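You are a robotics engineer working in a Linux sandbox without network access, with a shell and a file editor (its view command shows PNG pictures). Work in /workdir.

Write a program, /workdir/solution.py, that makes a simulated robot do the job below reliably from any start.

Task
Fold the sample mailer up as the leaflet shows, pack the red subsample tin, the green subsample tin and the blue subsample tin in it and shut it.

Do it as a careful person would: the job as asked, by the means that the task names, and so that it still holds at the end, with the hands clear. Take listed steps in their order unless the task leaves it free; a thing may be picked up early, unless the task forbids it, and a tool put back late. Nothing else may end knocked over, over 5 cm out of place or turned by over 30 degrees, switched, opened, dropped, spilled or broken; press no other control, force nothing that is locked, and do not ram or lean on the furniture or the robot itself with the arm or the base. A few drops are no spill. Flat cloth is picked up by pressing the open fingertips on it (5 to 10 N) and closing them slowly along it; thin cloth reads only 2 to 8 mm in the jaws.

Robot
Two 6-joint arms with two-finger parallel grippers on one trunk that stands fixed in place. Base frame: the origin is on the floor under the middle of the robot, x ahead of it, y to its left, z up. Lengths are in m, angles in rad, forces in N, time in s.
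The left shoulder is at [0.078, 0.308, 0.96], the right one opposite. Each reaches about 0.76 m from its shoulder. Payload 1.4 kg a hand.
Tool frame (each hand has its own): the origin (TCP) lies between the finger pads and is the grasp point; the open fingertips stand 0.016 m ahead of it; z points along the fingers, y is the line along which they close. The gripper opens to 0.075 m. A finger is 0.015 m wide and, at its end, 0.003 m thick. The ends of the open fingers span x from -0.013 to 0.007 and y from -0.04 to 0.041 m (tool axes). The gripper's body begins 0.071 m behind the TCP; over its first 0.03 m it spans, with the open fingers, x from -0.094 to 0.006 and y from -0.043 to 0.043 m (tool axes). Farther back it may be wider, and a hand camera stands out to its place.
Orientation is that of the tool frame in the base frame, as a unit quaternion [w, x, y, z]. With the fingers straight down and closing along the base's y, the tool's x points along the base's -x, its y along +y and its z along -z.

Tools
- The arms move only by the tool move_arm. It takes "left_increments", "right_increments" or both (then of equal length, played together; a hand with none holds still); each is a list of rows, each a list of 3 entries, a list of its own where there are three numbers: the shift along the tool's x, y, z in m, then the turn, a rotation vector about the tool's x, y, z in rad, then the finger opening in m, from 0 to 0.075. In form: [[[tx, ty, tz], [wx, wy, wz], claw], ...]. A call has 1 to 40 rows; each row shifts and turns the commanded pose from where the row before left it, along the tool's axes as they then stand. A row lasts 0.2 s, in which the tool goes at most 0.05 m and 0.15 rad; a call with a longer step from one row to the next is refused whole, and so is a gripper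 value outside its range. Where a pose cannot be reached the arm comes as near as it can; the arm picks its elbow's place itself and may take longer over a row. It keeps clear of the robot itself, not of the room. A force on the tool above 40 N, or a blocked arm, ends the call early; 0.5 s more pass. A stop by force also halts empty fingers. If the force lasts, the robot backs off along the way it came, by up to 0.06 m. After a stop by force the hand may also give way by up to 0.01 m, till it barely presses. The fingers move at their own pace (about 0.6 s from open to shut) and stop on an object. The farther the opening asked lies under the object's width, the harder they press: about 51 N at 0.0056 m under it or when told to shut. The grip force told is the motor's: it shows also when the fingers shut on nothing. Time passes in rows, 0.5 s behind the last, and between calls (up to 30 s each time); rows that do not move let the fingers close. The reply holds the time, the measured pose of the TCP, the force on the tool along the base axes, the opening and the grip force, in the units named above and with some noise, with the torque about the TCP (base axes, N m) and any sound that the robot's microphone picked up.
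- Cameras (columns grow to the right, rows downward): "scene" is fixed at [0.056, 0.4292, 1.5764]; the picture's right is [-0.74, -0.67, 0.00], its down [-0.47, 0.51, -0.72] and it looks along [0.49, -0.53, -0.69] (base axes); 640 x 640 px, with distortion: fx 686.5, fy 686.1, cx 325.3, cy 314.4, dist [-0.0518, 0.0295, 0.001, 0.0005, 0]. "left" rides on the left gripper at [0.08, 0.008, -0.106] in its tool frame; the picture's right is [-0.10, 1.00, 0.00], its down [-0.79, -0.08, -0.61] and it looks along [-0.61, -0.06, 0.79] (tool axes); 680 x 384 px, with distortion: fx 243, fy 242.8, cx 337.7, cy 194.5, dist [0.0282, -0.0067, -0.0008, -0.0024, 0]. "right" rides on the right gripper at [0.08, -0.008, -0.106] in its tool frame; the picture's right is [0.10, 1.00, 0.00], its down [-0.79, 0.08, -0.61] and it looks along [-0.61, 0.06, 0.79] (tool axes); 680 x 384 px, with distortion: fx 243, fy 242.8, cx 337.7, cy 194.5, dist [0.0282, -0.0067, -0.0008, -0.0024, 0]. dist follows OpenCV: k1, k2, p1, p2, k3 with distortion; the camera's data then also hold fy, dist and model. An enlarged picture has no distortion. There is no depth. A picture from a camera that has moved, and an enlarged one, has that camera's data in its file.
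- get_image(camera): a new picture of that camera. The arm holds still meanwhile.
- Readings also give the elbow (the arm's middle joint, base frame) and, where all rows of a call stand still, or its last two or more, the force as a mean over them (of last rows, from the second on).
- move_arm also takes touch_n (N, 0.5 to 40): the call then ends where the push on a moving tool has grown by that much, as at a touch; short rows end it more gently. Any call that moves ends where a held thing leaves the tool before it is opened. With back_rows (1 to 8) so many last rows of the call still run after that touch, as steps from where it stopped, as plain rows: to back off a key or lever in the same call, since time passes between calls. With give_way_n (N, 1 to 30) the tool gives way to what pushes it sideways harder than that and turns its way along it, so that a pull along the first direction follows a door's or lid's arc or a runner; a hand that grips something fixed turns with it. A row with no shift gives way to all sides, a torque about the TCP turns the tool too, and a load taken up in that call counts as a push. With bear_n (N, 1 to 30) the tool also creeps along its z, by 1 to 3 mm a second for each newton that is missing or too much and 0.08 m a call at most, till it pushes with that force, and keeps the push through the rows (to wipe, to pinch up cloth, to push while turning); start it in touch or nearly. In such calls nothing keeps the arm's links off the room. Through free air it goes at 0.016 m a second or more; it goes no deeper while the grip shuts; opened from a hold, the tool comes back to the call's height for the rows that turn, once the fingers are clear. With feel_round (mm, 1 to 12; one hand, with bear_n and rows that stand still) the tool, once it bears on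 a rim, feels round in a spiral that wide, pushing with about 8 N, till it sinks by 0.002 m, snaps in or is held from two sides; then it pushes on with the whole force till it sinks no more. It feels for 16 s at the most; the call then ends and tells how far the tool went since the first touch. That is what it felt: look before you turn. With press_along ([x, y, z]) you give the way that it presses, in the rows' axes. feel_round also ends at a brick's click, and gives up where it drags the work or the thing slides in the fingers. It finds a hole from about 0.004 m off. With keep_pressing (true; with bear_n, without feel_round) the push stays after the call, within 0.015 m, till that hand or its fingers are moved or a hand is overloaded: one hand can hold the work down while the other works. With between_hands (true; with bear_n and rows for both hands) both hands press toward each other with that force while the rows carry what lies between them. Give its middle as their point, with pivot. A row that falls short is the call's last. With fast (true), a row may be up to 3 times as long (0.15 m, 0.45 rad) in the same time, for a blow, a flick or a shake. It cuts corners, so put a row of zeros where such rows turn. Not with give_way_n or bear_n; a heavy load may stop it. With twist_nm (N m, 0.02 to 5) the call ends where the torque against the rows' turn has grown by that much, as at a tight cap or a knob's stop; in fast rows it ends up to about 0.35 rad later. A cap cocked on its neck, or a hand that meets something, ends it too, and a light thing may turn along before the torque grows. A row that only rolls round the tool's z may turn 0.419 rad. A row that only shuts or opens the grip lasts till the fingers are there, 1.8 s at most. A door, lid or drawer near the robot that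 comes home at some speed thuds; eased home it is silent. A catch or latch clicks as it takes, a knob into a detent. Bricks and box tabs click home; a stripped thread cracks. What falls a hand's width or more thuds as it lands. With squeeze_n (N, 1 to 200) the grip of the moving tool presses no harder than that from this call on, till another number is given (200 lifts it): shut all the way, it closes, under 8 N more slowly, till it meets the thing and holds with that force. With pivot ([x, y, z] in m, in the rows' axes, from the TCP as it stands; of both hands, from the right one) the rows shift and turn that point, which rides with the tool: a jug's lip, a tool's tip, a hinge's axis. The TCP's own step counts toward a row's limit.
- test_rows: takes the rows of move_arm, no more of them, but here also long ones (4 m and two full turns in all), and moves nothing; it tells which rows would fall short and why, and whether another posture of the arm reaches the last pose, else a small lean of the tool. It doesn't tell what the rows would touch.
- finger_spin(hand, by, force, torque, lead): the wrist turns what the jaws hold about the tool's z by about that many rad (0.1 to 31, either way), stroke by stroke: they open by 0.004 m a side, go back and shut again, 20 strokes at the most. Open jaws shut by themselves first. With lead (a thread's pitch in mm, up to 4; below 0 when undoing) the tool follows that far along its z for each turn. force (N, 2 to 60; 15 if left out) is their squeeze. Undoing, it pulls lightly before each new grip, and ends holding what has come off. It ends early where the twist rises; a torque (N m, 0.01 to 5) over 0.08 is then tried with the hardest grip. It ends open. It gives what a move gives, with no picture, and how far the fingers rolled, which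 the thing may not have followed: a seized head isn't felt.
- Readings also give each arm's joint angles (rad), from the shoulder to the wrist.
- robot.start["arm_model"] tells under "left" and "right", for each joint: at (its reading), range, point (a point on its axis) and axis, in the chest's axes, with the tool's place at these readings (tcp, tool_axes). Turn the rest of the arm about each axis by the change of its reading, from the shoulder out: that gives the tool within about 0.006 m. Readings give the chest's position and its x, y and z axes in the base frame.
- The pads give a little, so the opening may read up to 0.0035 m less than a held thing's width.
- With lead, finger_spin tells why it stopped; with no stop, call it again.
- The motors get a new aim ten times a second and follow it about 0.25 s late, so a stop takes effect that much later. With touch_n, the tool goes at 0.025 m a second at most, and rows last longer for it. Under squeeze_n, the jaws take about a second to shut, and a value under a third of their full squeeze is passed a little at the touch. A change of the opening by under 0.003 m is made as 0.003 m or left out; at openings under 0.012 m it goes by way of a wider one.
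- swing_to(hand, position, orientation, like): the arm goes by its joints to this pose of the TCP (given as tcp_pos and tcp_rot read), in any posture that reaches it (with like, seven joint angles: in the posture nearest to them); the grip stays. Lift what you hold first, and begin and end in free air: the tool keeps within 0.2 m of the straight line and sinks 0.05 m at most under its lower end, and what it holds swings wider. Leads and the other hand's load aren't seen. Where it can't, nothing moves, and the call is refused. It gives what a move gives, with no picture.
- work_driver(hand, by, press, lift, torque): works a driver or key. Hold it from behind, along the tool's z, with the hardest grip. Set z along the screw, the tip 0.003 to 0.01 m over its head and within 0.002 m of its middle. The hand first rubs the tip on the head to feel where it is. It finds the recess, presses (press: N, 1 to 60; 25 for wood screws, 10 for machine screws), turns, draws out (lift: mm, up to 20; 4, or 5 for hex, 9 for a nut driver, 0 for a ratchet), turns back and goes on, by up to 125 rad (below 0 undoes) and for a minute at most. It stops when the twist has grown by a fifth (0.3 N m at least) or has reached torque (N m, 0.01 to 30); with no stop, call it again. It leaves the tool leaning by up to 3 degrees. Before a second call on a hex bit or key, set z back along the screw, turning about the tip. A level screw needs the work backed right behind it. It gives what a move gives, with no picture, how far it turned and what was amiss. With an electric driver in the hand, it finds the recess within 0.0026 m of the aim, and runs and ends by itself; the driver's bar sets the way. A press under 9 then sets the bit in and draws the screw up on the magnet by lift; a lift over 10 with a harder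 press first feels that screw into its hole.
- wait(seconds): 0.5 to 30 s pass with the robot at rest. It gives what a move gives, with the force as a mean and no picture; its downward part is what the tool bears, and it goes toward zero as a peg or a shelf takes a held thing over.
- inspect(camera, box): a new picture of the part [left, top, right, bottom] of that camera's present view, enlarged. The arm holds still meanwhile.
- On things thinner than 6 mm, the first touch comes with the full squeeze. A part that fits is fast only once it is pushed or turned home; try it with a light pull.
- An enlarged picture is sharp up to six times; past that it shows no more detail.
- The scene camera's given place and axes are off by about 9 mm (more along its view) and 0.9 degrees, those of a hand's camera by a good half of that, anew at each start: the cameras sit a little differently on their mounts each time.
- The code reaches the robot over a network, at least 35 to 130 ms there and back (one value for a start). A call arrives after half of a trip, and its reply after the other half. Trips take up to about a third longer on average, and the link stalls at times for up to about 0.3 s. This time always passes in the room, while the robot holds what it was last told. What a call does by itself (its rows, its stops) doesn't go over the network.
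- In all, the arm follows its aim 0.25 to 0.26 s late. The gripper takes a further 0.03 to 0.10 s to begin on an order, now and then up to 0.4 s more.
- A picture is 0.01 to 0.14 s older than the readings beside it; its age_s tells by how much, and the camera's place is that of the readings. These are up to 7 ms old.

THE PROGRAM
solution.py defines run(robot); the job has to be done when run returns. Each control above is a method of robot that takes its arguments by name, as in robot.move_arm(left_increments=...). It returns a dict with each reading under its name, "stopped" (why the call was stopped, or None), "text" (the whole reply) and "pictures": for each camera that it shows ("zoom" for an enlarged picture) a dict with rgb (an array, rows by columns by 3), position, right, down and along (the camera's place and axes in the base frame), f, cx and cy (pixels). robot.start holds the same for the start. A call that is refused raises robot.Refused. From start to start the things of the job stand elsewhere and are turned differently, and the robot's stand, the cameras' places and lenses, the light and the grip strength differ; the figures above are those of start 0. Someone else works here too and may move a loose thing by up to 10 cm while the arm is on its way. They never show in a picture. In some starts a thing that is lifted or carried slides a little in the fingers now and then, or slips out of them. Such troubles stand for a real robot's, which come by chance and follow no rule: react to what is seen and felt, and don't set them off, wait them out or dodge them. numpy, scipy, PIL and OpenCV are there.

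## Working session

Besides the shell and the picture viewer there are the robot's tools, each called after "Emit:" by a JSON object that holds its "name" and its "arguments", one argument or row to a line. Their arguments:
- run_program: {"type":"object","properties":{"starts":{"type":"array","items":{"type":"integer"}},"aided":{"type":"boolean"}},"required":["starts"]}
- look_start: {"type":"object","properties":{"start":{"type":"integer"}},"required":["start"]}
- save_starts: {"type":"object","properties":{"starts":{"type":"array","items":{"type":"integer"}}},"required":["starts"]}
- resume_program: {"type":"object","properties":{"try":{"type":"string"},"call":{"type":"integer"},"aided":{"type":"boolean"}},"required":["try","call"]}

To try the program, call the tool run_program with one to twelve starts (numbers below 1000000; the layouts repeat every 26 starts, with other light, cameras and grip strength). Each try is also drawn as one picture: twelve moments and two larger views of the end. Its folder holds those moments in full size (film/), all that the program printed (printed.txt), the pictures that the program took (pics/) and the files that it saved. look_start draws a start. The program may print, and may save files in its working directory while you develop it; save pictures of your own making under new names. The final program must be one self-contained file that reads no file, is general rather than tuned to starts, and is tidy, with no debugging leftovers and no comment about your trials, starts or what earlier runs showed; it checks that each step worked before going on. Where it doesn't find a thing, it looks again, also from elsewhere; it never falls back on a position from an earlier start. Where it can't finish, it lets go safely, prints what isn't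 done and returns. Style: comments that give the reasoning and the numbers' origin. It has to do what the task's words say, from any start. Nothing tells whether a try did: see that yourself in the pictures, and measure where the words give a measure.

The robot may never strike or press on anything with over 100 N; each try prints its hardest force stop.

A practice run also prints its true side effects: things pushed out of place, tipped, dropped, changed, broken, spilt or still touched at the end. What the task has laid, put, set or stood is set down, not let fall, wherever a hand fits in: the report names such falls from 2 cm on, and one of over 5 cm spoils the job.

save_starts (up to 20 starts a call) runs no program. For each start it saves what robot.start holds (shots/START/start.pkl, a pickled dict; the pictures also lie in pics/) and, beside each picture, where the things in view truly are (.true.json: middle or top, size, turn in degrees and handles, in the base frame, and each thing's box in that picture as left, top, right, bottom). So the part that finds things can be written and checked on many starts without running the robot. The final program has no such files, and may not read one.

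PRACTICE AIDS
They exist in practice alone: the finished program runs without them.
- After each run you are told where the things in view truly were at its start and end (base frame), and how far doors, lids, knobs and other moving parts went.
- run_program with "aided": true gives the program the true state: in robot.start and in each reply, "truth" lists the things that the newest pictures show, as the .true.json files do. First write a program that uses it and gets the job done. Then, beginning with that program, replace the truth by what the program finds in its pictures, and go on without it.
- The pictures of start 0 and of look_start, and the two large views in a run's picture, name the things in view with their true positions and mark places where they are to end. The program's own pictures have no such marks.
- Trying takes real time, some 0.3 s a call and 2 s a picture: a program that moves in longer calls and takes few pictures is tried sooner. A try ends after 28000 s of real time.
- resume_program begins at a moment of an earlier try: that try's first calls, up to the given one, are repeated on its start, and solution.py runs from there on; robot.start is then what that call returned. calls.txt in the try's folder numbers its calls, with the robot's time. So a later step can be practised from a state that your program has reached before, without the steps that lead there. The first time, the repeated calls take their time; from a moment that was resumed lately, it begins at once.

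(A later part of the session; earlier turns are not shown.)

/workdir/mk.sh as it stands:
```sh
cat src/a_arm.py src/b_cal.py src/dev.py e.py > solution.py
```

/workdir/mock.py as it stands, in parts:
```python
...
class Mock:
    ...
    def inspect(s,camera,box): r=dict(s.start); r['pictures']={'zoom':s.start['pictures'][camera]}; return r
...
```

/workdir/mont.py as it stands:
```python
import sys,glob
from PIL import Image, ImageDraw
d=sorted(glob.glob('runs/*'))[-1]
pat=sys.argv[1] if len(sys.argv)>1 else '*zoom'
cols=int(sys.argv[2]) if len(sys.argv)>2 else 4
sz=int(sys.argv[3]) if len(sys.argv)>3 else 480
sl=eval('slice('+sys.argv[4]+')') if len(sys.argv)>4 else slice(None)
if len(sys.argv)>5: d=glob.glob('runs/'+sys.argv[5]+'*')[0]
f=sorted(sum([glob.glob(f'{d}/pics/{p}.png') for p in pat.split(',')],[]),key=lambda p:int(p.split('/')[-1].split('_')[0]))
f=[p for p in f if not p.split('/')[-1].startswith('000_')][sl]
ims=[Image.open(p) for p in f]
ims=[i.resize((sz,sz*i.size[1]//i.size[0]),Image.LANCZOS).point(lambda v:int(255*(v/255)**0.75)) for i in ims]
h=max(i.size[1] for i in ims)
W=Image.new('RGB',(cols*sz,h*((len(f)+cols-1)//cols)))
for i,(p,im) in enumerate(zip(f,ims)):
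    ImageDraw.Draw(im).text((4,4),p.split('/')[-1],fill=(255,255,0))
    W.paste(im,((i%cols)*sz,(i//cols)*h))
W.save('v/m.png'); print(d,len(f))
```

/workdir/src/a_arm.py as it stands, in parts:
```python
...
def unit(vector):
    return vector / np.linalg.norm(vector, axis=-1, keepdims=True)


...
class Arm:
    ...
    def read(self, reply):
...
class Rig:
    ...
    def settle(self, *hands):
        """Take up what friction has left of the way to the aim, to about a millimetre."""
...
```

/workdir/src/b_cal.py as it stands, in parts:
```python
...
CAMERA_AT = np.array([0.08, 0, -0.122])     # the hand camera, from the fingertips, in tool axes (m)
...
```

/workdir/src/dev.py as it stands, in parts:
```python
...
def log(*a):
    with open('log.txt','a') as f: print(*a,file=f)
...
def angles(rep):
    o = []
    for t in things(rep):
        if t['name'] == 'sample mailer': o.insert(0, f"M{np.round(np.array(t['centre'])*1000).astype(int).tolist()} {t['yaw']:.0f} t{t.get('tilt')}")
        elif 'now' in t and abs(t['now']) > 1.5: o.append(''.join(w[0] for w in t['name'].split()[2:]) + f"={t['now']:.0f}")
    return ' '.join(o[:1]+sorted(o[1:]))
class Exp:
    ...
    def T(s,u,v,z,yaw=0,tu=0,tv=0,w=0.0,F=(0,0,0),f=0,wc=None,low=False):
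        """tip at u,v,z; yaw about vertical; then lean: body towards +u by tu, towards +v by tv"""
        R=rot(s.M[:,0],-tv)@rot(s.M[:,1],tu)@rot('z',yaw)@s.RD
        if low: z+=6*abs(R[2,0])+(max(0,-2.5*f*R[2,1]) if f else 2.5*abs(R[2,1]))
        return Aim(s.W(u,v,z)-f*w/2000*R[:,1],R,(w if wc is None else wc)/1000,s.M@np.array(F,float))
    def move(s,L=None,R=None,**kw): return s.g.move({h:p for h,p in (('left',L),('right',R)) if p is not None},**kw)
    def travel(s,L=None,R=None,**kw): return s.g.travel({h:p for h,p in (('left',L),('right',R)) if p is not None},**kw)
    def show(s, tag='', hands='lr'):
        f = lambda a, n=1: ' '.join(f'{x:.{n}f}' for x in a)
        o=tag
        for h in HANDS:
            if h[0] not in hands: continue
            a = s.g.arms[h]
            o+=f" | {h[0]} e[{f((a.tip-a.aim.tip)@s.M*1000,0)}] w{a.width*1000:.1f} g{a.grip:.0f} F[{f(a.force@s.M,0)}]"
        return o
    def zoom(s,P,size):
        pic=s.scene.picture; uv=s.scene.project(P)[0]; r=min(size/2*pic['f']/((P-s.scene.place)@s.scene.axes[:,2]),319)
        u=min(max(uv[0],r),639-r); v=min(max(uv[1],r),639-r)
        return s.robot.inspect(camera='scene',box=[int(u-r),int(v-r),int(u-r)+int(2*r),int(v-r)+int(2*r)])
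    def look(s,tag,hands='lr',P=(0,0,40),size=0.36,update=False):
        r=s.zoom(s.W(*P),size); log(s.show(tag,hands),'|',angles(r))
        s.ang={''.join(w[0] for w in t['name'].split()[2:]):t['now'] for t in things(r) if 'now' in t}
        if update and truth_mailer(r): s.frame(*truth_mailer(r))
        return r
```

Emit:
{"name": "run_program", "arguments": {
  "starts": [14,2,15],
  "aided": true
}}

```text
start 14: the program ran to its end; ended at 39 s after 29 calls; force stops 0; side effects: none; picture: runs/023_start14/film.png
truly, at the start (base frame, m): sample mailer middle [0.415, -0.036, 0.741], turned -94.0 degrees; subsample tin middle [0.647, 0.247, 0.749], turned -32.0 degrees; sample mailer inside top [0.419, -0.037, 0.743], turned -94.0 degrees; subsample tin middle [0.669, 0.095, 0.749], turned 157.0 degrees; subsample tin middle [0.541, -0.316, 0.749], turned -140.0 degrees; sample mailer right front ear middle [0.329, -0.143, 0.741], turned to -0.0 degrees (shut 90.0, open 0.0); sample mailer right wall top middle [0.405, -0.191, 0.741], turned to -0.0 degrees (shut 90.0, open 0.0); sample mailer right outer wall middle [0.407, -0.158, 0.741], turned to -0.0 degrees (shut 90.0, open 0.0); sample mailer right inner wall middle [0.402, -0.222, 0.741], turned to -0.0 degrees (shut 90.0, open 0.0); sample mailer right back ear middle [0.486, -0.154, 0.741], turned to 0.0 degrees (shut 90.0, open 0.0); sample mailer front wall middle [0.335, -0.031, 0.741], turned to -0.0 degrees (shut 90.0, open 0.0); sample mailer back wall middle [0.496, -0.042, 0.741], turned to -0.0 degrees (shut 90.0, open 0.0); sample mailer right lid wing middle [0.568, -0.15, 0.741], turned to 0.0 degrees (shut 90.0, open 0.0); sample mailer left front ear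 middle [0.344, 0.081, 0.741], turned to -0.0 degrees (shut 90.0, open 0.0); sample mailer lid middle [0.574, -0.047, 0.741], turned to -0.0 degrees (shut 90.0, open 0.0); sample mailer left outer wall middle [0.423, 0.086, 0.741], turned to -0.0 degrees (shut 90.0, open 0.0)
truly, at the end (base frame, m): sample mailer middle [0.413, -0.033, 0.742], turned -93.0 degrees; subsample tin middle [0.647, 0.247, 0.749], turned -32.0 degrees; sample mailer inside top [0.417, -0.033, 0.743], turned -93.0 degrees; subsample tin middle [0.669, 0.095, 0.749], turned 157.0 degrees; subsample tin middle [0.541, -0.316, 0.749], turned -140.0 degrees; sample mailer left back ear middle [0.497, 0.075, 0.742], turned to 0.1 degrees (shut 90.0, open 0.0); sample mailer back wall middle [0.493, -0.037, 0.741], turned to 0.0 degrees (shut 90.0, open 0.0); sample mailer left outer wall middle [0.419, 0.09, 0.742], turned to 0.1 degrees (shut 90.0, open 0.0); sample mailer right front ear middle [0.328, -0.141, 0.742], turned to -0.0 degrees (shut 90.0, open 0.0); sample mailer front wall middle [0.332, -0.028, 0.742], turned to 1.2 degrees (shut 90.0, open 0.0); sample mailer left wall top middle [0.421, 0.122, 0.742], turned to -0.0 degrees (shut 90.0, open 0.0); sample mailer left lid wing middle [0.578, 0.062, 0.742], turned to 0.1 degrees (shut 90.0, open 0.0); sample mailer lid middle [0.572, -0.041, 0.742], turned to 0.0 degrees (shut 90.0, open 0.0); sample mailer left inner wall middle [0.422, 0.153, 0.742], turned to -0.0 degrees (shut 90.0, open 0.0); sample mailer left front ear middle [0.34, 0.084, 0.742], turned to 0.0 degrees (shut 90.0, open 0.0); sample mailer right outer wall middle [0.406, -0.155, 0.742], turned to 0.0 degrees (shut 90.0, open 0.0)
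truly, parts that move: sample mailer right front ear turns from 90 (shut) to 0 (open) degrees: -0 at the start, -0 to -0 on the way, -0 at the end; sample mailer right wall top turns from 90 (shut) to 0 (open) degrees: -0 at the start, -0 to -0 on the way, -0 at the end; sample mailer right outer wall turns from 90 (shut) to 0 (open) degrees: -0 at the start, -0 to -0 on the way, 0 at the end; sample mailer right inner wall turns from 90 (shut) to 0 (open) degrees: -0 at the start, -0 to -0 on the way, -0 at the end; sample mailer right back ear turns from 90 (shut) to 0 (open) degrees: 0 at the start, 0 to 0 on the way, 0 at the end; sample mailer front wall turns from 90 (shut) to 0 (open) degrees: -0 at the start, -0 to 1.3 on the way, 1.2 at the end; sample mailer back wall turns from 90 (shut) to 0 (open) degrees: -0 at the start, -0 to -0 on the way, 0 at the end; sample mailer right lid wing turns from 90 (shut) to 0 (open) degrees: 0 at the start, 0 to 0 on the way, 0 at the end

start 2: the program ran to its end; ended at 40 s after 29 calls; force stops 0; side effects: none; picture: runs/023_start2/film.png
truly, at the start (base frame, m): sample mailer middle [0.401, -0.128, 0.741], turned -103.0 degrees; subsample tin middle [0.583, 0.07, 0.749], turned -150.0 degrees; sample mailer inside top [0.405, -0.129, 0.743], turned -103.0 degrees; subsample tin middle [0.53, 0.172, 0.749], turned 168.0 degrees; subsample tin middle [0.588, -0.329, 0.749], turned 92.0 degrees; sample mailer right front ear middle [0.298, -0.219, 0.741], turned to -0.0 degrees (shut 90.0, open 0.0); sample mailer front wall middle [0.323, -0.11, 0.741], turned to 0.0 degrees (shut 90.0, open 0.0); sample mailer right outer wall middle [0.373, -0.247, 0.741], turned to -0.0 degrees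 (shut 90.0, open 0.0); sample mailer right wall top middle [0.365, -0.279, 0.741], turned to -0.0 degrees (shut 90.0, open 0.0); sample mailer right inner wall middle [0.358, -0.309, 0.741], turned to -0.0 degrees (shut 90.0, open 0.0); sample mailer left front ear middle [0.35, 0.0, 0.741], turned to -0.0 degrees (shut 90.0, open 0.0); sample mailer right back ear middle [0.452, -0.256, 0.741], turned to 0.0 degrees (shut 90.0, open 0.0); sample mailer back wall middle [0.479, -0.147, 0.741], turned to -0.0 degrees (shut 90.0, open 0.0); sample mailer left outer wall middle [0.429, -0.009, 0.741], turned to -0.0 degrees (shut 90.0, open 0.0); sample mailer left wall top middle [0.437, 0.023, 0.741], turned to -0.0 degrees (shut 90.0, open 0.0); sample mailer left back ear middle [0.504, -0.037, 0.741], turned to 0.0 degrees (shut 90.0, open 0.0)
truly, at the end (base frame, m): sample mailer middle [0.4, -0.126, 0.742], turned -103.0 degrees; subsample tin middle [0.583, 0.07, 0.749], turned -150.0 degrees; sample mailer inside top [0.404, -0.127, 0.743], turned -103.0 degrees; subsample tin middle [0.53, 0.172, 0.749], turned 168.0 degrees; subsample tin middle [0.588, -0.329, 0.749], turned 92.0 degrees; sample mailer left back ear middle [0.502, -0.034, 0.742], turned to 0.1 degrees (shut 90.0, open 0.0); sample mailer back wall middle [0.478, -0.144, 0.741], turned to 0.0 degrees (shut 90.0, open 0.0); sample mailer left outer wall middle [0.428, -0.007, 0.742], turned to 0.0 degrees (shut 90.0, open 0.0); sample mailer right front ear middle [0.297, -0.217, 0.742], turned to -0.0 degrees (shut 90.0, open 0.0); sample mailer front wall middle [0.322, -0.108, 0.742], turned to 0.0 degrees (shut 90.0, open 0.0); sample mailer left wall top middle [0.435, 0.025, 0.742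], turned to -0.0 degrees (shut 90.0, open 0.0); sample mailer left lid wing middle [0.579, -0.062, 0.742], turned to 0.0 degrees (shut 90.0, open 0.0); sample mailer lid middle [0.555, -0.162, 0.742], turned to 0.0 degrees (shut 90.0, open 0.0); sample mailer left inner wall middle [0.442, 0.056, 0.742], turned to -0.0 degrees (shut 90.0, open 0.0); sample mailer left front ear middle [0.348, 0.002, 0.742], turned to 0.0 degrees (shut 90.0, open 0.0); sample mailer right outer wall middle [0.372, -0.245, 0.742], turned to -0.0 degrees (shut 90.0, open 0.0)
truly, parts that move: sample mailer right front ear turns from 90 (shut) to 0 (open) degrees: -0 at the start, -0 to -0 on the way, -0 at the end; sample mailer front wall turns from 90 (shut) to 0 (open) degrees: 0 at the start, 0 to 0 on the way, 0 at the end; sample mailer right outer wall turns from 90 (shut) to 0 (open) degrees: -0 at the start, -0 to -0 on the way, -0 at the end; sample mailer right wall top turns from 90 (shut) to 0 (open) degrees: -0 at the start, -0 to -0 on the way, -0 at the end; sample mailer right inner wall turns from 90 (shut) to 0 (open) degrees: -0 at the start, -0 to -0 on the way, -0 at the end; sample mailer left front ear turns from 90 (shut) to 0 (open) degrees: -0 at the start, -0 to -0 on the way, 0 at the end; sample mailer right back ear turns from 90 (shut) to 0 (open) degrees: 0 at the start, 0 to 0 on the way, 0 at the end; sample mailer back wall turns from 90 (shut) to 0 (open) degrees: -0 at the start, -0 to -0 on the way, 0 at the end

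start 15: the program ran to its end; ended at 39 s after 29 calls; force stops 0; side effects: none; picture: runs/023_start15/film.png
truly, at the start (base frame, m): sample mailer middle [0.427, -0.042, 0.741], turned -97.0 degrees; subsample tin middle [0.498, 0.216, 0.749], turned -120.0 degrees; sample mailer inside top [0.431, -0.042, 0.743], turned -97.0 degrees; subsample tin middle [0.609, 0.157, 0.749], turned -179.0 degrees; subsample tin middle [0.563, -0.313, 0.749], turned -100.0 degrees; sample mailer left front ear middle [0.361, 0.079, 0.741], turned to -0.0 degrees (shut 90.0, open 0.0); sample mailer left inner wall middle [0.448, 0.144, 0.741], turned to -0.0 degrees (shut 90.0, open 0.0); sample mailer left wall top middle [0.445, 0.112, 0.741], turned to -0.0 degrees (shut 90.0, open 0.0); sample mailer left outer wall middle [0.441, 0.08, 0.741], turned to -0.0 degrees (shut 90.0, open 0.0); sample mailer right front ear middle [0.336, -0.144, 0.741], turned to -0.0 degrees (shut 90.0, open 0.0); sample mailer front wall middle [0.347, -0.032, 0.741], turned to 0.0 degrees (shut 90.0, open 0.0); sample mailer right outer wall middle [0.413, -0.163, 0.741], turned to -0.0 degrees (shut 90.0, open 0.0); sample mailer left back ear middle [0.518, 0.061, 0.741], turned to 0.0 degrees (shut 90.0, open 0.0); sample mailer right wall top middle [0.409, -0.195, 0.741], turned to -0.0 degrees (shut 90.0, open 0.0); sample mailer right inner wall middle [0.406, -0.227, 0.741], turned to -0.0 degrees (shut 90.0, open 0.0); sample mailer right back ear middle [0.493, -0.162, 0.741], turned to 0.0 degrees (shut 90.0, open 0.0)
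truly, at the end (base frame, m): sample mailer middle [0.425, -0.039, 0.742], turned -96.0 degrees; subsample tin middle [0.498, 0.216, 0.749], turned -120.0 degrees; sample mailer inside top [0.429, -0.039, 0.743], turned -96.0 degrees; subsample tin middle [0.609, 0.157, 0.749], turned -179.0 degrees; subsample tin middle [0.563, -0.313, 0.749], turned -100.0 degrees; sample mailer left back ear middle [0.516, 0.065, 0.742], turned to 0.1 degrees (shut 90.0, open 0.0); sample mailer back wall middle [0.505, -0.047, 0.741], turned to -0.0 degrees (shut 90.0, open 0.0); sample mailer left outer wall middle [0.438, 0.083, 0.742], turned to 0.0 degrees (shut 90.0, open 0.0); sample mailer right front ear middle [0.335, -0.142, 0.742], turned to -0.0 degrees (shut 90.0, open 0.0); sample mailer front wall middle [0.345, -0.03, 0.742], turned to -0.0 degrees (shut 90.0, open 0.0); sample mailer left wall top middle [0.441, 0.115, 0.742], turned to -0.0 degrees (shut 90.0, open 0.0); sample mailer left lid wing middle [0.595, 0.047, 0.742], turned to 0.1 degrees (shut 90.0, open 0.0); sample mailer lid middle [0.584, -0.055, 0.742], turned to 0.0 degrees (shut 90.0, open 0.0); sample mailer right outer wall middle [0.412, -0.161, 0.742], turned to 0.0 degrees (shut 90.0, open 0.0); sample mailer left inner wall middle [0.445, 0.147, 0.742], turned to -0.0 degrees (shut 90.0, open 0.0); sample mailer left front ear middle [0.358, 0.081, 0.742], turned to 0.0 degrees (shut 90.0, open 0.0)
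truly, parts that move: sample mailer left front ear turns from 90 (shut) to 0 (open) degrees: -0 at the start, -0 to -0 on the way, 0 at the end; sample mailer left inner wall turns from 90 (shut) to 0 (open) degrees: -0 at the start, -0 to -0 on the way, -0 at the end; sample mailer left wall top turns from 90 (shut) to 0 (open) degrees: -0 at the start, -0 to -0 on the way, -0 at the end; sample mailer left outer wall turns from 90 (shut) to 0 (open) degrees: -0 at the start, -0 to -0 on the way, 0 at the end; sample mailer right front ear turns from 90 (shut) to 0 (open) degrees: -0 at the start, -0 to -0 on the way, -0 at the end; sample mailer front wall turns from 90 (shut) to 0 (open) degrees: 0 at the start, 0 to 0 on the way, -0 at the end; sample mailer right outer wall turns from 90 (shut) to 0 (open) degrees: -0 at the start, -0 to -0 on the way, 0 at the end; sample mailer left back ear turns from 90 (shut) to 0 (open) degrees: 0 at the start, 0 to 0.1 on the way, 0.1 at the end
```

```bash
cd /workdir && cat > last.sh <<'E'
n=$(ls -d runs/* | sort | tail -1 | cut -d_ -f1); for d in ${n}_*; do echo $d; cat $d/log.txt 2>/dev/null | cut -c1-${1:-250}; done
E
sh last.sh
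```

```text
runs/023_start14
start 14 True
edge | l e[2 -1 -2] w66.0 g0 F[2 -2 14] | r e[-0 -1 -2] w75.0 g0 F[2 -5 3] | M[415, -36, 742] -94 t0
20 | l e[2 -1 -2] w66.0 g0 F[0 -3 16] | r e[-4 9 8] w75.0 g0 F[0 -1 -4] | M[416, -36, 741] -94 t0
90 | l e[2 -1 -2] w66.0 g0 F[1 -3 16] | r e[-2 -0 2] w75.0 g0 F[1 -4 1] | M[416, -36, 741] -94 t0
110 | l e[2 -1 -2] w66.0 g0 F[1 -2 15] | r e[-2 -0 -0] w75.0 g0 F[2 -6 0] | M[416, -36, 741] -94 t0
rest | l e[2 -1 -2] w66.0 g0 F[1 -2 15] | r e[4 -1 -1] w75.0 g0 F[1 1 2] | M[416, -36, 741] -94 t0
130 | l e[2 -1 -2] w66.0 g0 F[0 -2 14] | r e[1 -3 -1] w75.0 g0 F[2 -5 2] | M[416, -36, 741] -94 t0
rest | l e[2 -1 -2] w66.0 g0 F[1 -2 15] | r e[2 -2 -1] w75.0 g0 F[-2 4 -0] | M[416, -36, 741] -94 t0
150 | l e[2 -1 -2] w66.0 g0 F[1 -1 15] | r e[-1 -0 2] w75.0 g0 F[2 -5 1] | M[416, -36, 741] -94 t0
rest | l e[2 -1 -2] w66.0 g0 F[1 -1 15] | r e[2 1 -1] w75.0 g0 F[-2 5 -2] | M[416, -36, 741] -94 t0
175 | l e[2 -1 -2] w66.0 g0 F[2 -1 15] | r e[-1 -1 -0] w75.0 g0 F[1 -5 2] | M[416, -36, 741] -94 t0
rest | l e[2 -1 -2] w66.0 g0 F[1 -2 15] | r e[1 -1 -1] w75.0 g0 F[-2 5 -3] | M[416, -36, 741] -94 t0
end | l e[0 4 4] w66.0 g0 F[1 -0 -2] | r e[-1 -0 1] w75.0 g0 F[-2 3 -0] | M[413, -33, 742] -93 t0
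runs/023_start15
start 15 True
edge | l e[-1 1 -4] w66.0 g0 F[2 4 15] | r e[-2 -9 -2] w75.0 g0 F[2 -8 7] | M[427, -41, 741] -97 t0
20 | l e[-1 1 -4] w66.0 g0 F[2 4 16] | r e[-3 12 8] w75.0 g0 F[-0 -1 -4] | M[427, -42, 741] -97 t0
90 | l e[-1 1 -4] w66.0 g0 F[3 3 15] | r e[-2 -1 0] w75.0 g0 F[2 -4 1] | M[427, -42, 741] -97 t0
110 | l e[-1 1 -4] w66.0 g0 F[2 4 15] | r e[-2 -1 -0] w75.0 g0 F[2 -5 0] | M[427, -42, 741] -97 t0
rest | l e[-1 0 -4] w66.0 g0 F[2 4 15] | r e[4 -0 0] w75.0 g0 F[1 2 3] | M[427, -42, 741] -97 t0
130 | l e[-1 0 -4] w66.0 g0 F[2 3 14] | r e[-0 -4 -2] w75.0 g0 F[2 -5 2] | M[427, -42, 741] -97 t0
rest | l e[-1 0 -4] w66.0 g0 F[2 3 15] | r e[1 -1 0] w75.0 g0 F[-1 3 -0] | M[427, -42, 741] -97 t0
150 | l e[-1 0 -4] w66.0 g0 F[2 4 16] | r e[-2 -2 0] w75.0 g0 F[2 -6 2] | M[427, -42, 741] -97 t0
rest | l e[-1 0 -4] w66.0 g0 F[-0 -1 15] | r e[1 -2 1] w75.0 g0 F[-1 5 -2] | M[427, -42, 741] -97 t0
175 | l e[-1 0 -4] w66.0 g0 F[1 -0 14] | r e[-2 -1 1] w75.0 g0 F[2 -4 3] | M[427, -42, 741] -97 t0
rest | l e[-1 0 -4] w66.0 g0 F[1 -0 15] | r e[2 1 1] w75.0 g0 F[-2 5 -2] | M[427, -42, 741] -97 t0
end | l e[-0 5 4] w66.0 g0 F[0 -1 -3] | r e[-0 3 3] w75.0 g0 F[-2 4 -0] | M[425, -39, 742] -96 t0
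runs/023_start2
start 2 True
edge | l e[1 1 -0] w66.0 g0 F[2 4 18] | r e[-3 0 1] w75.0 g0 F[2 -5 3] | M[401, -128, 741] -103 t0
20 | l e[1 0 -0] w66.0 g0 F[2 4 16] | r e[-3 9 7] w75.0 g0 F[0 -2 -5] | M[401, -128, 741] -103 t0
90 | l e[1 0 -0] w66.0 g0 F[1 4 18] | r e[-1 -0 -0] w75.0 g0 F[2 -4 1] | M[401, -128, 741] -103 t0
110 | l e[1 0 -0] w66.0 g0 F[1 3 17] | r e[-1 1 -0] w75.0 g0 F[0 -4 0] | M[401, -128, 741] -103 t0
rest | l e[1 0 -0] w66.0 g0 F[1 4 17] | r e[1 -3 -3] w75.0 g0 F[-1 0 2] | M[401, -128, 741] -103 t0
130 | l e[1 0 -0] w66.0 g0 F[2 3 17] | r e[-1 1 0] w75.0 g0 F[1 -4 1] | M[401, -128, 741] -103 t0
rest | l e[1 0 -0] w66.0 g0 F[1 3 16] | r e[2 -1 -1] w75.0 g0 F[1 1 2] | M[401, -128, 741] -103 t0
150 | l e[1 0 -0] w66.0 g0 F[1 3 16] | r e[-1 -1 0] w75.0 g0 F[1 -4 2] | M[401, -128, 741] -103 t0
rest | l e[1 0 -0] w66.0 g0 F[1 3 17] | r e[-0 1 1] w75.0 g0 F[-1 3 -0] | M[401, -128, 741] -103 t0
175 | l e[1 0 -0] w66.0 g0 F[0 2 17] | r e[-2 1 1] w75.0 g0 F[0 -3 2] | M[401, -128, 741] -103 t0
rest | l e[1 0 -0] w66.0 g0 F[0 3 16] | r e[1 -0 1] w75.0 g0 F[-1 5 -1] | M[401, -128, 741] -103 t0
end | l e[2 3 6] w66.0 g0 F[1 -0 -2] | r e[-2 1 1] w75.0 g0 F[-3 2 0] | M[400, -126, 742] -103 t0
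```

```bash
cd /workdir && cat > e.py <<'E'
def run(robot):
    x=Exp(robot); T=x.T
    H=lambda z,F=0:T(-80,45,z,-90,-30,0,66,(0,0,-F),low=True)
    def P(v,z,F=(0,0,0),tv=0,tu=0): return T(70,v,z,90,tu,tv,75,F,f=1,low=True)
    x.travel(L=H(60),R=P(-122,60)); x.move(L=H(10),R=P(-122,10)); x.g.settle('left','right')
    x.move(L=[H(2.8),H(2.8,15)],step=0.005)
    for tv,pre in ((0,3),(-15,3),(-30,3),(-50,3),(-15,7),(0,7)):
        Q=lambda v,z,F=(0,0,0):P(v,z,F,tv)
        x.move(R=[Q(-118,15)]); x.move(R=[Q(-116,0),Q(-115,0,(0,0,-1.5)),Q(-109.3,0,(0,0,-1.5)),Q(-109.3,0,(0,pre,-1))],step=0.004); log(x.show('edge','r'))
        x.move(R=[Q(-109.3,0,(0,pre,0)),Q(-109.3,4,(0,pre,0))],step=0.001); x.look(f'{tv} {pre} 4mm','r',(70,-100,0),0.2)
        x.move(R=[Q(-108,12,(0,pre,-0.5))],step=0.002); x.look(f'{tv} {pre} 12mm','r',(70,-100,0),0.2)
        x.move(R=[Q(-112,14),Q(-120,15)])
    x.move(L=[H(2.8),H(60)])
    for sq in (5,15):
        x.look('re',update=True)
        def Q(tv,F=0,z=2.8,wc=None): return T(20,-42,z,90,0,tv,67.3,(0,0,-F),f=-1,wc=wc,low=True)
        x.move(R=[T(20,-42,20,90,0,-2,75,f=-1)]); x.g.settle('right')
        x.move(R=[T(20,-42,2.8,90,0,-2,75,f=-1),T(20,-42,2.8,90,0,-2,75,(0,0,-6),f=-1)],step=0.005)
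        x.move(R=[Q(-2,6,wc=0)],hold=5,squeeze_n=sq); log(x.show('sq','r'))
        x.move(R=[Q(10,6,wc=0)],swing=0.04); x.look(f'sq{sq} 10','r',(20,-80,0),0.2)
        x.move(R=[Q(22,6,wc=0)],swing=0.04); x.look(f'sq{sq} 22','r',(20,-80,0),0.2)
        x.move(R=[Q(22,6,wc=75)],hold=3); x.move(R=[Q(22,0,30,wc=75)])
    x.look('end')
E
sh mk.sh; python3 mock.py 2,4
```

```text
2 ok 50 83
4 ok 50 82
```

Emit:
{"name": "run_program", "arguments": {
  "starts": [2,4],
  "aided": true
}}

```text
start 2: the program crashed; ended at 37 s after 28 calls; force stops 0; side effects: mailer is still touched; mailer back is still touched; picture: runs/024_start2/film.png
truly, at the start (base frame, m): sample mailer middle [0.401, -0.128, 0.741], turned -103.0 degrees; subsample tin middle [0.583, 0.07, 0.749], turned -150.0 degrees; sample mailer inside top [0.405, -0.129, 0.743], turned -103.0 degrees; subsample tin middle [0.53, 0.172, 0.749], turned 168.0 degrees; subsample tin middle [0.588, -0.329, 0.749], turned 92.0 degrees; sample mailer right front ear middle [0.298, -0.219, 0.741], turned to -0.0 degrees (shut 90.0, open 0.0); sample mailer front wall middle [0.323, -0.11, 0.741], turned to 0.0 degrees (shut 90.0, open 0.0); sample mailer right outer wall middle [0.373, -0.247, 0.741], turned to -0.0 degrees (shut 90.0, open 0.0); sample mailer right wall top middle [0.365, -0.279, 0.741], turned to -0.0 degrees (shut 90.0, open 0.0); sample mailer right inner wall middle [0.358, -0.309, 0.741], turned to -0.0 degrees (shut 90.0, open 0.0); sample mailer left front ear middle [0.35, 0.0, 0.741], turned to -0.0 degrees (shut 90.0, open 0.0); sample mailer right back ear middle [0.452, -0.256, 0.741], turned to 0.0 degrees (shut 90.0, open 0.0); sample mailer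 back wall middle [0.479, -0.147, 0.741], turned to -0.0 degrees (shut 90.0, open 0.0); sample mailer left outer wall middle [0.429, -0.009, 0.741], turned to -0.0 degrees (shut 90.0, open 0.0); sample mailer left wall top middle [0.437, 0.023, 0.741], turned to -0.0 degrees (shut 90.0, open 0.0); sample mailer left back ear middle [0.504, -0.037, 0.741], turned to 0.0 degrees (shut 90.0, open 0.0)
truly, at the end (base frame, m): sample mailer middle [0.402, -0.129, 0.742], turned -103.0 degrees; subsample tin middle [0.583, 0.07, 0.749], turned -150.0 degrees; sample mailer inside top [0.406, -0.13, 0.743], turned -103.0 degrees; subsample tin middle [0.53, 0.172, 0.749], turned 168.0 degrees; subsample tin middle [0.588, -0.329, 0.749], turned 92.0 degrees; sample mailer left back ear middle [0.504, -0.037, 0.742], turned to 0.2 degrees (shut 90.0, open 0.0); sample mailer left outer wall middle [0.429, -0.01, 0.742], turned to 0.1 degrees (shut 90.0, open 0.0); sample mailer right front ear middle [0.301, -0.222, 0.742], turned to -0.0 degrees (shut 90.0, open 0.0); sample mailer left wall top middle [0.436, 0.022, 0.742], turned to -0.0 degrees (shut 90.0, open 0.0); sample mailer front wall middle [0.324, -0.112, 0.742], turned to -0.0 degrees (shut 90.0, open 0.0); sample mailer back wall middle [0.481, -0.147, 0.741], turned to -0.0 degrees (shut 90.0, open 0.0); sample mailer left inner wall middle [0.443, 0.052, 0.742], turned to -0.0 degrees (shut 90.0, open 0.0); sample mailer left lid wing middle [0.581, -0.064, 0.742], turned to 0.2 degrees (shut 90.0, open 0.0); sample mailer left front ear middle [0.35, -0.003, 0.742], turned to 0.0 degrees (shut 90.0, open 0.0); sample mailer right outer wall middle [0.376, -0.249, 0.742], turned to -0.0 degrees (shut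 90.0, open 0.0); sample mailer right wall top middle [0.369, -0.281, 0.742], turned to -0.0 degrees (shut 90.0, open 0.0)
truly, parts that move: sample mailer right front ear turns from 90 (shut) to 0 (open) degrees: -0 at the start, -0 to -0 on the way, -0 at the end; sample mailer front wall turns from 90 (shut) to 0 (open) degrees: 0 at the start, -0.1 to 0 on the way, -0 at the end; sample mailer right outer wall turns from 90 (shut) to 0 (open) degrees: -0 at the start, -0 to -0 on the way, -0 at the end; sample mailer right wall top turns from 90 (shut) to 0 (open) degrees: -0 at the start, -0 to -0 on the way, -0 at the end; sample mailer right inner wall turns from 90 (shut) to 0 (open) degrees: -0 at the start, -0 to -0 on the way, -0 at the end; sample mailer left front ear turns from 90 (shut) to 0 (open) degrees: -0 at the start, -0 to -0 on the way, 0 at the end; sample mailer right back ear turns from 90 (shut) to 0 (open) degrees: 0 at the start, 0 to 0 on the way, 0 at the end; sample mailer back wall turns from 90 (shut) to 0 (open) degrees: -0 at the start, -0 to -0 on the way, -0 at the end
Traceback (most recent call last):
  File "solution.py", line 602, in run
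    x.move(R=[Q(-118,15)]); x.move(R=[Q(-116,0),Q(-115,0,(0,0,-1.5)),Q(-109.3,0,(0,0,-1.5)),Q(-109.3,0,(0,pre,-1))],step=0.004); log(x.show('edge','r'))
                            ~~~~~~^^^^^^^^^^^^^^^^^^^^^^^^^^^^^^^^^^^^^^^^^^^^^^^^^^^^^^^^^^^^^^^^^^^^^^^^^^^^^^^^^^^^^^^^^^^^^
  File "solution.py", line 575, in move
    def move(s,L=None,R=None,**kw): return s.g.move({h:p for h,p in (('left',L),('right',R)) if p is not None},**kw)
                                           ~~~~~~~~^^^^^^^^^^^^^^^^^^^^^^^^^^^^^^^^^^^^^^^^^^^^^^^^^^^^^^^^^^^^^^^^^
  File "solution.py", line 270, in move
    return self.send({hand: path + path[-1:] * hold for hand, path in poses.items()}, **options)
           ~~~~~~~~~^^^^^^^^^^^^^^^^^^^^^^^^^^^^^^^^^^^^^^^^^^^^^^^^^^^^^^^^^^^^^^^^^^^^^^^^^^^^
  File "solution.py", line 243, in send
    raise Trouble(key + str(reply[key]))
<run_path>.Trouble: right hand out of reach, approached as far as the arm canrow 3 (row 3: the arm would meet the robot's body; short by 0.004 m and 0.017 rad)

start 4: the program crashed; ended at 34 s after 27 calls; force stops 0; side effects: mailer is still touched; mailer back is still touched; picture: runs/024_start4/film.png
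truly, at the start (base frame, m): sample mailer middle [0.371, -0.073, 0.741], turned -80.0 degrees; subsample tin middle [0.492, 0.24, 0.749], turned 175.0 degrees; sample mailer inside top [0.375, -0.073, 0.743], turned -80.0 degrees; subsample tin middle [0.472, 0.141, 0.749], turned 151.0 degrees; subsample tin middle [0.467, -0.323, 0.749], turned -48.0 degrees; sample mailer left inner wall middle [0.338, 0.11, 0.741], turned to -0.0 degrees (shut 90.0, open 0.0); sample mailer left wall top middle [0.344, 0.079, 0.741], turned to -0.0 degrees (shut 90.0, open 0.0); sample mailer left outer wall middle [0.35, 0.047, 0.741], turned to -0.0 degrees (shut 90.0, open 0.0); sample mailer left front ear middle [0.274, 0.023, 0.741], turned to -0.0 degrees (shut 90.0, open 0.0); sample mailer left back ear middle [0.429, 0.051, 0.741], turned to 0.0 degrees (shut 90.0, open 0.0); sample mailer right front ear middle [0.313, -0.198, 0.741], turned to -0.0 degrees (shut 90.0, open 0.0); sample mailer front wall middle [0.292, -0.088, 0.741], turned to 0.0 degrees (shut 90.0, open 0.0); sample mailer right outer wall middle [0.393, -0.194, 0.741], turned to -0.0 degrees (shut 90.0, open 0.0); sample mailer right wall top middle [0.399, -0.226, 0.741], turned to -0.0 degrees (shut 90.0, open 0.0); sample mailer right inner wall middle [0.404, -0.257, 0.741], turned to -0.0 degrees (shut 90.0, open 0.0); sample mailer left lid wing middle [0.51, 0.056, 0.741], turned to 0.0 degrees (shut 90.0, open 0.0)
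truly, at the end (base frame, m): sample mailer middle [0.371, -0.073, 0.741], turned -80.0 degrees; subsample tin middle [0.492, 0.24, 0.749], turned 175.0 degrees; sample mailer inside top [0.375, -0.073, 0.743], turned -80.0 degrees; subsample tin middle [0.472, 0.141, 0.749], turned 151.0 degrees; subsample tin middle [0.467, -0.323, 0.749], turned -48.0 degrees; sample mailer left back ear middle [0.429, 0.051, 0.741], turned to 0.0 degrees (shut 90.0, open 0.0); sample mailer left outer wall middle [0.35, 0.047, 0.742], turned to 0.0 degrees (shut 90.0, open 0.0); sample mailer right front ear middle [0.313, -0.198, 0.742], turned to -0.0 degrees (shut 90.0, open 0.0); sample mailer left wall top middle [0.344, 0.079, 0.742], turned to -0.0 degrees (shut 90.0, open 0.0); sample mailer front wall middle [0.292, -0.088, 0.742], turned to 0.0 degrees (shut 90.0, open 0.0); sample mailer back wall middle [0.451, -0.059, 0.741], turned to 0.0 degrees (shut 90.0, open 0.0); sample mailer left inner wall middle [0.338, 0.11, 0.742], turned to -0.0 degrees (shut 90.0, open 0.0); sample mailer left lid wing middle [0.51, 0.056, 0.742], turned to 0.0 degrees (shut 90.0, open 0.0); sample mailer left front ear middle [0.274, 0.023, 0.742], turned to 0.0 degrees (shut 90.0, open 0.0); sample mailer right outer wall middle [0.393, -0.194, 0.742], turned to -0.0 degrees (shut 90.0, open 0.0); sample mailer lid middle [0.528, -0.045, 0.742], turned to -0.0 degrees (shut 90.0, open 0.0)
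truly, parts that move: sample mailer left inner wall turns from 90 (shut) to 0 (open) degrees: -0 at the start, -0 to -0 on the way, -0 at the end; sample mailer left wall top turns from 90 (shut) to 0 (open) degrees: -0 at the start, -0 to -0 on the way, -0 at the end; sample mailer left outer wall turns from 90 (shut) to 0 (open) degrees: -0 at the start, -0 to -0 on the way, 0 at the end; sample mailer left front ear turns from 90 (shut) to 0 (open) degrees: -0 at the start, -0 to -0 on the way, 0 at the end; sample mailer left back ear turns from 90 (shut) to 0 (open) degrees: 0 at the start, 0 to 0 on the way, 0 at the end; sample mailer right front ear turns from 90 (shut) to 0 (open) degrees: -0 at the start, -0 to -0 on the way, -0 at the end; sample mailer front wall turns from 90 (shut) to 0 (open) degrees: 0 at the start, 0 to 0 on the way, 0 at the end; sample mailer right outer wall turns from 90 (shut) to 0 (open) degrees: -0 at the start, -0 to -0 on the way, -0 at the end
Traceback (most recent call last):
  File "solution.py", line 602, in run
    x.move(R=[Q(-118,15)]); x.move(R=[Q(-116,0),Q(-115,0,(0,0,-1.5)),Q(-109.3,0,(0,0,-1.5)),Q(-109.3,0,(0,pre,-1))],step=0.004); log(x.show('edge','r'))
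    ~~~~~~^^^^^^^^^^^^^^^^
  File "solution.py", line 575, in move
    def move(s,L=None,R=None,**kw): return s.g.move({h:p for h,p in (('left',L),('right',R)) if p is not None},**kw)
                                           ~~~~~~~~^^^^^^^^^^^^^^^^^^^^^^^^^^^^^^^^^^^^^^^^^^^^^^^^^^^^^^^^^^^^^^^^^
  File "solution.py", line 270, in move
    return self.send({hand: path + path[-1:] * hold for hand, path in poses.items()}, **options)
           ~~~~~~~~~^^^^^^^^^^^^^^^^^^^^^^^^^^^^^^^^^^^^^^^^^^^^^^^^^^^^^^^^^^^^^^^^^^^^^^^^^^^^
  File "solution.py", line 243, in send
    raise Trouble(key + str(reply[key]))
<run_path>.Trouble: right hand out of reach, approached as far as the arm canrow 3 (row 3: the arm would meet the robot's body; short by 0.003 m and 0.087 rad)
```

```bash
cd /workdir && sh last.sh
```

```text
runs/024_start2
start 2 True
edge | r e[-6 11 3] w75.0 g1 F[2 -4 1]
0 3 4mm | r e[-7 22 4] w75.0 g0 F[0 -1 -3] | M[401, -128, 742] -103 t0
0 3 12mm | r e[-7 21 3] w75.0 g0 F[-1 -1 -3] | M[401, -128, 742] -103 t0
edge | r e[-5 2 0] w75.0 g0 F[3 -6 2]
-15 3 4mm | r e[-5 14 7] w75.0 g0 F[-1 -0 -3] | M[402, -130, 742] -103 t0
-15 3 12mm | r e[-8 16 6] w75.0 g0 F[-0 -1 -4] | M[402, -130, 742] -103 t0
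edge | r e[-9 4 2] w75.0 g0 F[1 -3 2]
-30 3 4mm | r e[-6 12 8] w75.0 g0 F[0 -1 -4] | M[402, -130, 742] -103 t0
-30 3 12mm | r e[-5 11 7] w75.0 g0 F[0 -2 -4] | M[402, -130, 742] -103 t0
runs/024_start4
start 4 True
edge | r e[-1 13 2] w74.9 g0 F[1 -4 0]
0 3 4mm | r e[-6 27 7] w74.9 g0 F[-2 -0 -3] | M[371, -73, 741] -80 t0
0 3 12mm | r e[-6 26 5] w74.9 g0 F[-0 -1 -4] | M[371, -73, 741] -80 t0
edge | r e[-3 5 2] w74.9 g0 F[2 -4 1]
-15 3 4mm | r e[-6 24 10] w74.9 g0 F[-1 -2 -3] | M[371, -73, 741] -80 t0
-15 3 12mm | r e[-6 22 9] w74.9 g0 F[0 0 -4] | M[371, -73, 741] -80 t0
edge | r e[4 -11 -3] w74.9 g0 F[0 -10 8]
-30 3 4mm | r e[-7 18 12] w74.9 g0 F[-0 -0 -5] | M[371, -73, 741] -80 t0
-30 3 12mm | r e[-7 17 11] w74.9 g0 F[1 1 -4] | M[371, -73, 741] -80 t0
```

```bash
cd /workdir && python3 mont.py '*zoom' 3 520 None,None,2 024_start4
```

```text
runs/024_start4 3
```

View /workdir/v/m.png

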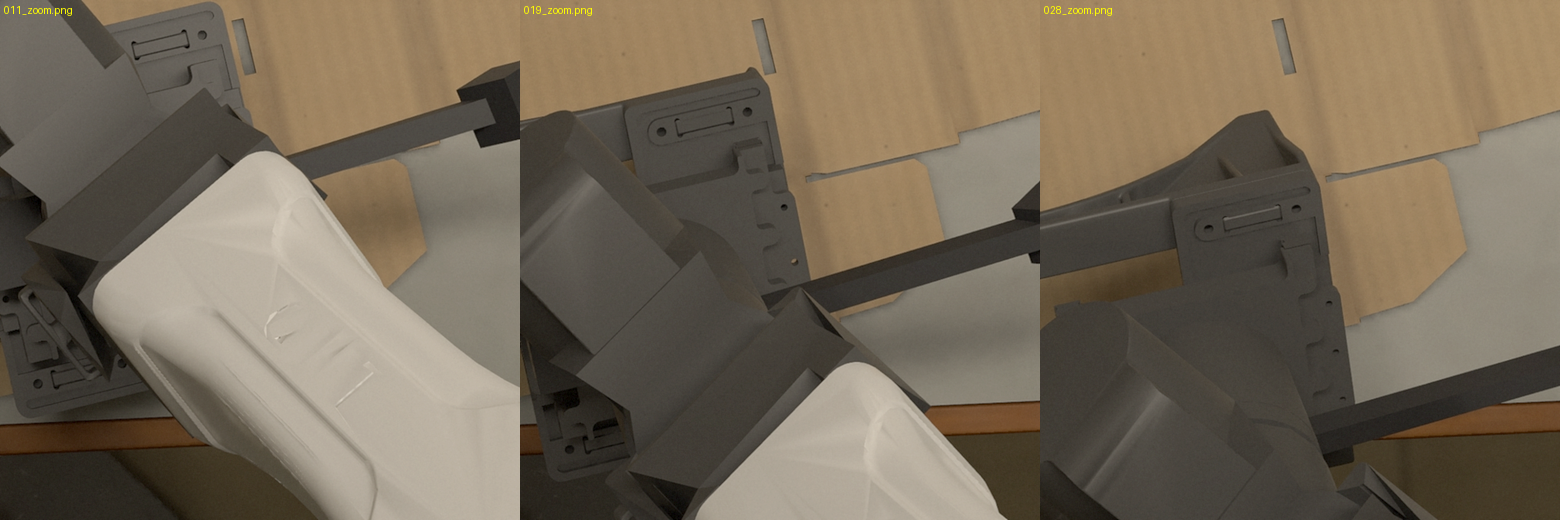

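```bash
cd /workdir && python3 - <<'E'
s=open('src/dev.py').read()
s+='''    def near(s,tag,hand='right',f=1,size=70,quiet=False):
        """hand camera zoom on finger f"""
        A=s.g.arms[hand]; p=np.array([0,f*A.width/2,0.0])-CAMERA_AT-A.cal[6:9]-[0,-0.008*A.side,0]
        right=unit(np.array([0.1*A.side,1,0])); along=unit(np.array([-0.61,0.06*A.side,0.79])); down=np.cross(along,right)
        u=338+243*(p@right)/(p@along); v=194+243*(p@down)/(p@along)
        r=s.robot.inspect(camera=hand,box=[int(u-size*0.885),int(v-size/2),int(u+size*0.885),int(v+size/2)])
        if not quiet: log(s.show(tag,hand[0]),'|',angles(r))
        return r
'''
open('src/dev.py','w').write(s)
E
cat > e.py <<'E'
def run(robot):
    x=Exp(robot); T=x.T
    x.travel(R=T(20,-42,60,90,0,-2,75,f=-1))
    for sq,tu in ((4,0),(12,0),(6,20)):
        x.look('re',update=True)
        def Q(tv,F=0,z=2.8,wc=None,w=67.3): return T(20,-42,z,90,tu,tv,w,(0,0,-F),f=-1,wc=wc,low=True)
        x.move(R=[Q(-3,0,15,w=75)]); x.g.settle('right')
        x.move(R=[Q(-3,w=75),Q(-3,10,w=75)],step=0.005); x.near('down')
        x.move(R=[Q(-3,10,wc=0)],hold=5,squeeze_n=sq); x.near('sq')
        x.move(R=[Q(4,10,wc=0)],swing=0.03); x.near(f'sq{sq} 4')
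        x.move(R=[Q(20,10,wc=0)],swing=0.04); x.near(f'sq{sq} 20')
        x.move(R=[Q(20,10,wc=75)],hold=3); x.move(R=[Q(20,0,30,wc=75)])
    x.look('end')
E
sh mk.sh; python3 mock.py 2,4
```

```text
2 ok 23 38
4 ok 24 39
```

Emit:
{"name": "run_program", "arguments": {
  "starts": [4],
  "aided": true
}}

```text
start 4: the program ran to its end; ended at 47 s after 44 calls; force stops 0; side effects: none; picture: runs/025_start4/film.png
truly, at the start (base frame, m): sample mailer middle [0.371, -0.073, 0.741], turned -80.0 degrees; subsample tin middle [0.492, 0.24, 0.749], turned 175.0 degrees; sample mailer inside top [0.375, -0.073, 0.743], turned -80.0 degrees; subsample tin middle [0.472, 0.141, 0.749], turned 151.0 degrees; subsample tin middle [0.467, -0.323, 0.749], turned -48.0 degrees; sample mailer left inner wall middle [0.338, 0.11, 0.741], turned to -0.0 degrees (shut 90.0, open 0.0); sample mailer left wall top middle [0.344, 0.079, 0.741], turned to -0.0 degrees (shut 90.0, open 0.0); sample mailer left outer wall middle [0.35, 0.047, 0.741], turned to -0.0 degrees (shut 90.0, open 0.0); sample mailer left front ear middle [0.274, 0.023, 0.741], turned to -0.0 degrees (shut 90.0, open 0.0); sample mailer left back ear middle [0.429, 0.051, 0.741], turned to 0.0 degrees (shut 90.0, open 0.0); sample mailer right front ear middle [0.313, -0.198, 0.741], turned to -0.0 degrees (shut 90.0, open 0.0); sample mailer front wall middle [0.292, -0.088, 0.741], turned to 0.0 degrees (shut 90.0, open 0.0); sample mailer right outer wall middle [0.393, -0.194, 0.741], turned to -0.0 degrees (shut 90.0, open 0.0); sample mailer right wall top middle [0.399, -0.226, 0.741], turned to -0.0 degrees (shut 90.0, open 0.0); sample mailer right inner wall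 middle [0.404, -0.257, 0.741], turned to -0.0 degrees (shut 90.0, open 0.0); sample mailer left lid wing middle [0.51, 0.056, 0.741], turned to 0.0 degrees (shut 90.0, open 0.0)
truly, at the end (base frame, m): sample mailer middle [0.375, -0.071, 0.742], turned -81.0 degrees; subsample tin middle [0.492, 0.24, 0.749], turned 175.0 degrees; sample mailer inside top [0.379, -0.07, 0.743], turned -81.0 degrees; subsample tin middle [0.472, 0.141, 0.749], turned 151.0 degrees; subsample tin middle [0.467, -0.323, 0.749], turned -48.0 degrees; sample mailer front wall middle [0.296, -0.084, 0.745], turned to 6.4 degrees (shut 90.0, open 0.0); sample mailer right front ear middle [0.315, -0.195, 0.745], turned to 0.0 degrees (shut 90.0, open 0.0); sample mailer right outer wall middle [0.395, -0.192, 0.742], turned to 0.2 degrees (shut 90.0, open 0.0); sample mailer left front ear middle [0.28, 0.028, 0.745], turned to 0.0 degrees (shut 90.0, open 0.0); sample mailer right wall top middle [0.4, -0.224, 0.742], turned to -0.0 degrees (shut 90.0, open 0.0); sample mailer back wall middle [0.455, -0.058, 0.742], turned to -0.0 degrees (shut 90.0, open 0.0); sample mailer left outer wall middle [0.356, 0.05, 0.742], turned to 0.0 degrees (shut 90.0, open 0.0); sample mailer right back ear middle [0.471, -0.17, 0.742], turned to 0.0 degrees (shut 90.0, open 0.0); sample mailer right inner wall middle [0.405, -0.255, 0.742], turned to -0.0 degrees (shut 90.0, open 0.0); sample mailer left wall top middle [0.351, 0.082, 0.742], turned to 0.0 degrees (shut 90.0, open 0.0); sample mailer left back ear middle [0.436, 0.052, 0.742], turned to 0.0 degrees (shut 90.0, open 0.0)
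truly, parts that move: sample mailer left inner wall turns from 90 (shut) to 0 (open) degrees: -0 at the start, -0 to -0 on the way, 0 at the end; sample mailer left wall top turns from 90 (shut) to 0 (open) degrees: -0 at the start, -0 to -0 on the way, 0 at the end; sample mailer left outer wall turns from 90 (shut) to 0 (open) degrees: -0 at the start, -0 to 0.1 on the way, 0 at the end; sample mailer left front ear turns from 90 (shut) to 0 (open) degrees: -0 at the start, -0 to -0 on the way, 0 at the end; sample mailer left back ear turns from 90 (shut) to 0 (open) degrees: 0 at the start, 0 to 0 on the way, 0 at the end; sample mailer right front ear turns from 90 (shut) to 0 (open) degrees: -0 at the start, -0 to -0 on the way, 0 at the end; sample mailer front wall turns from 90 (shut) to 0 (open) degrees: 0 at the start, 0 to 26.7 on the way, 6.4 at the end; sample mailer right outer wall turns from 90 (shut) to 0 (open) degrees: -0 at the start, -0 to 0.3 on the way, 0.2 at the end
```

```bash
cd /workdir && sh last.sh; python3 - <<'E'
import glob
from PIL import Image
d=sorted(glob.glob('runs/*'))[-1]
f=[p for p in sorted(glob.glob(d+'/pics/*zoom.png')) if Image.open(p).size[0]!=Image.open(p).size[1]]
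W=Image.new('RGB',(4*450,3*254))
for i,p in enumerate(f): W.paste(Image.open(p).resize((450,254),Image.LANCZOS).point(lambda v:int(255*(v/255)**0.7)),(i%4*450,i//4*254))
W.save('v/m.png')
E
```

```text
runs/025_start4
start 4 True
re | l e[0 -0 0] w74.9 g0 F[0 -0 -1] | r e[4 -3 -1] w74.9 g0 F[-0 1 2] | M[371, -73, 741] -80 t0
down | r e[0 -3 -1] w74.9 g0 F[0 1 13] | M[371, -73, 741] -80 t0
sq | r e[-0 -4 -1] w61.1 g8 F[1 -4 11] | M[369, -73, 741] -80 t0
sq4 4 | r e[0 -3 -2] w60.8 g6 F[0 -6 10] | M[369, -73, 741] -80 t0 fw=8
sq4 20 | r e[-1 3 -7] w33.6 g0 F[2 -3 6] | M[365, -73, 742] -80 t0 fw=4
re | l e[0 -0 0] w74.9 g0 F[1 0 0] | r e[-3 1 -1] w74.9 g0 F[0 -1 -2] | M[367, -72, 742] -80 t0 fw=4
down | r e[-1 -2 -1] w74.9 g0 F[-1 2 14] | M[367, -72, 742] -80 t0 fw=4
sq | r e[-1 -4 -1] w59.8 g8 F[1 -3 9] | M[364, -73, 741] -80 t0 fw=4
sq12 4 | r e[-1 -6 -1] w50.9 g9 F[1 -6 10] | M[367, -72, 741] -80 t0 fw=8
sq12 20 | r e[-1 -5 -3] w50.9 g9 F[1 -7 10] | M[367, -72, 741] -80 t0 fw=23
re | l e[0 -0 0] w74.9 g0 F[-1 0 -1] | r e[-5 4 0] w74.9 g0 F[-1 -1 -4] | M[373, -72, 742] -81 t0 fw=4
down | r e[4 -2 -0] w74.6 g0 F[-0 1 14] | M[373, -72, 742] -81 t0 fw=4
sq | r e[4 -4 -1] w57.9 g7 F[-0 -4 12] | M[372, -72, 742] -81 t0 fw=5
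sq6 4 | r e[4 -3 -2] w57.9 g6 F[1 -5 9] | M[372, -72, 741] -81 t0 fw=11
sq6 20 | r e[4 -3 -4] w54.1 g4 F[-1 -6 8] | M[374, -72, 741] -81 t0 fw=27
end | l e[0 -0 0] w74.9 g0 F[1 0 -1] | r e[-0 4 1] w74.9 g0 F[-1 0 -3] | M[375, -71, 742] -81 t0 fw=6
```

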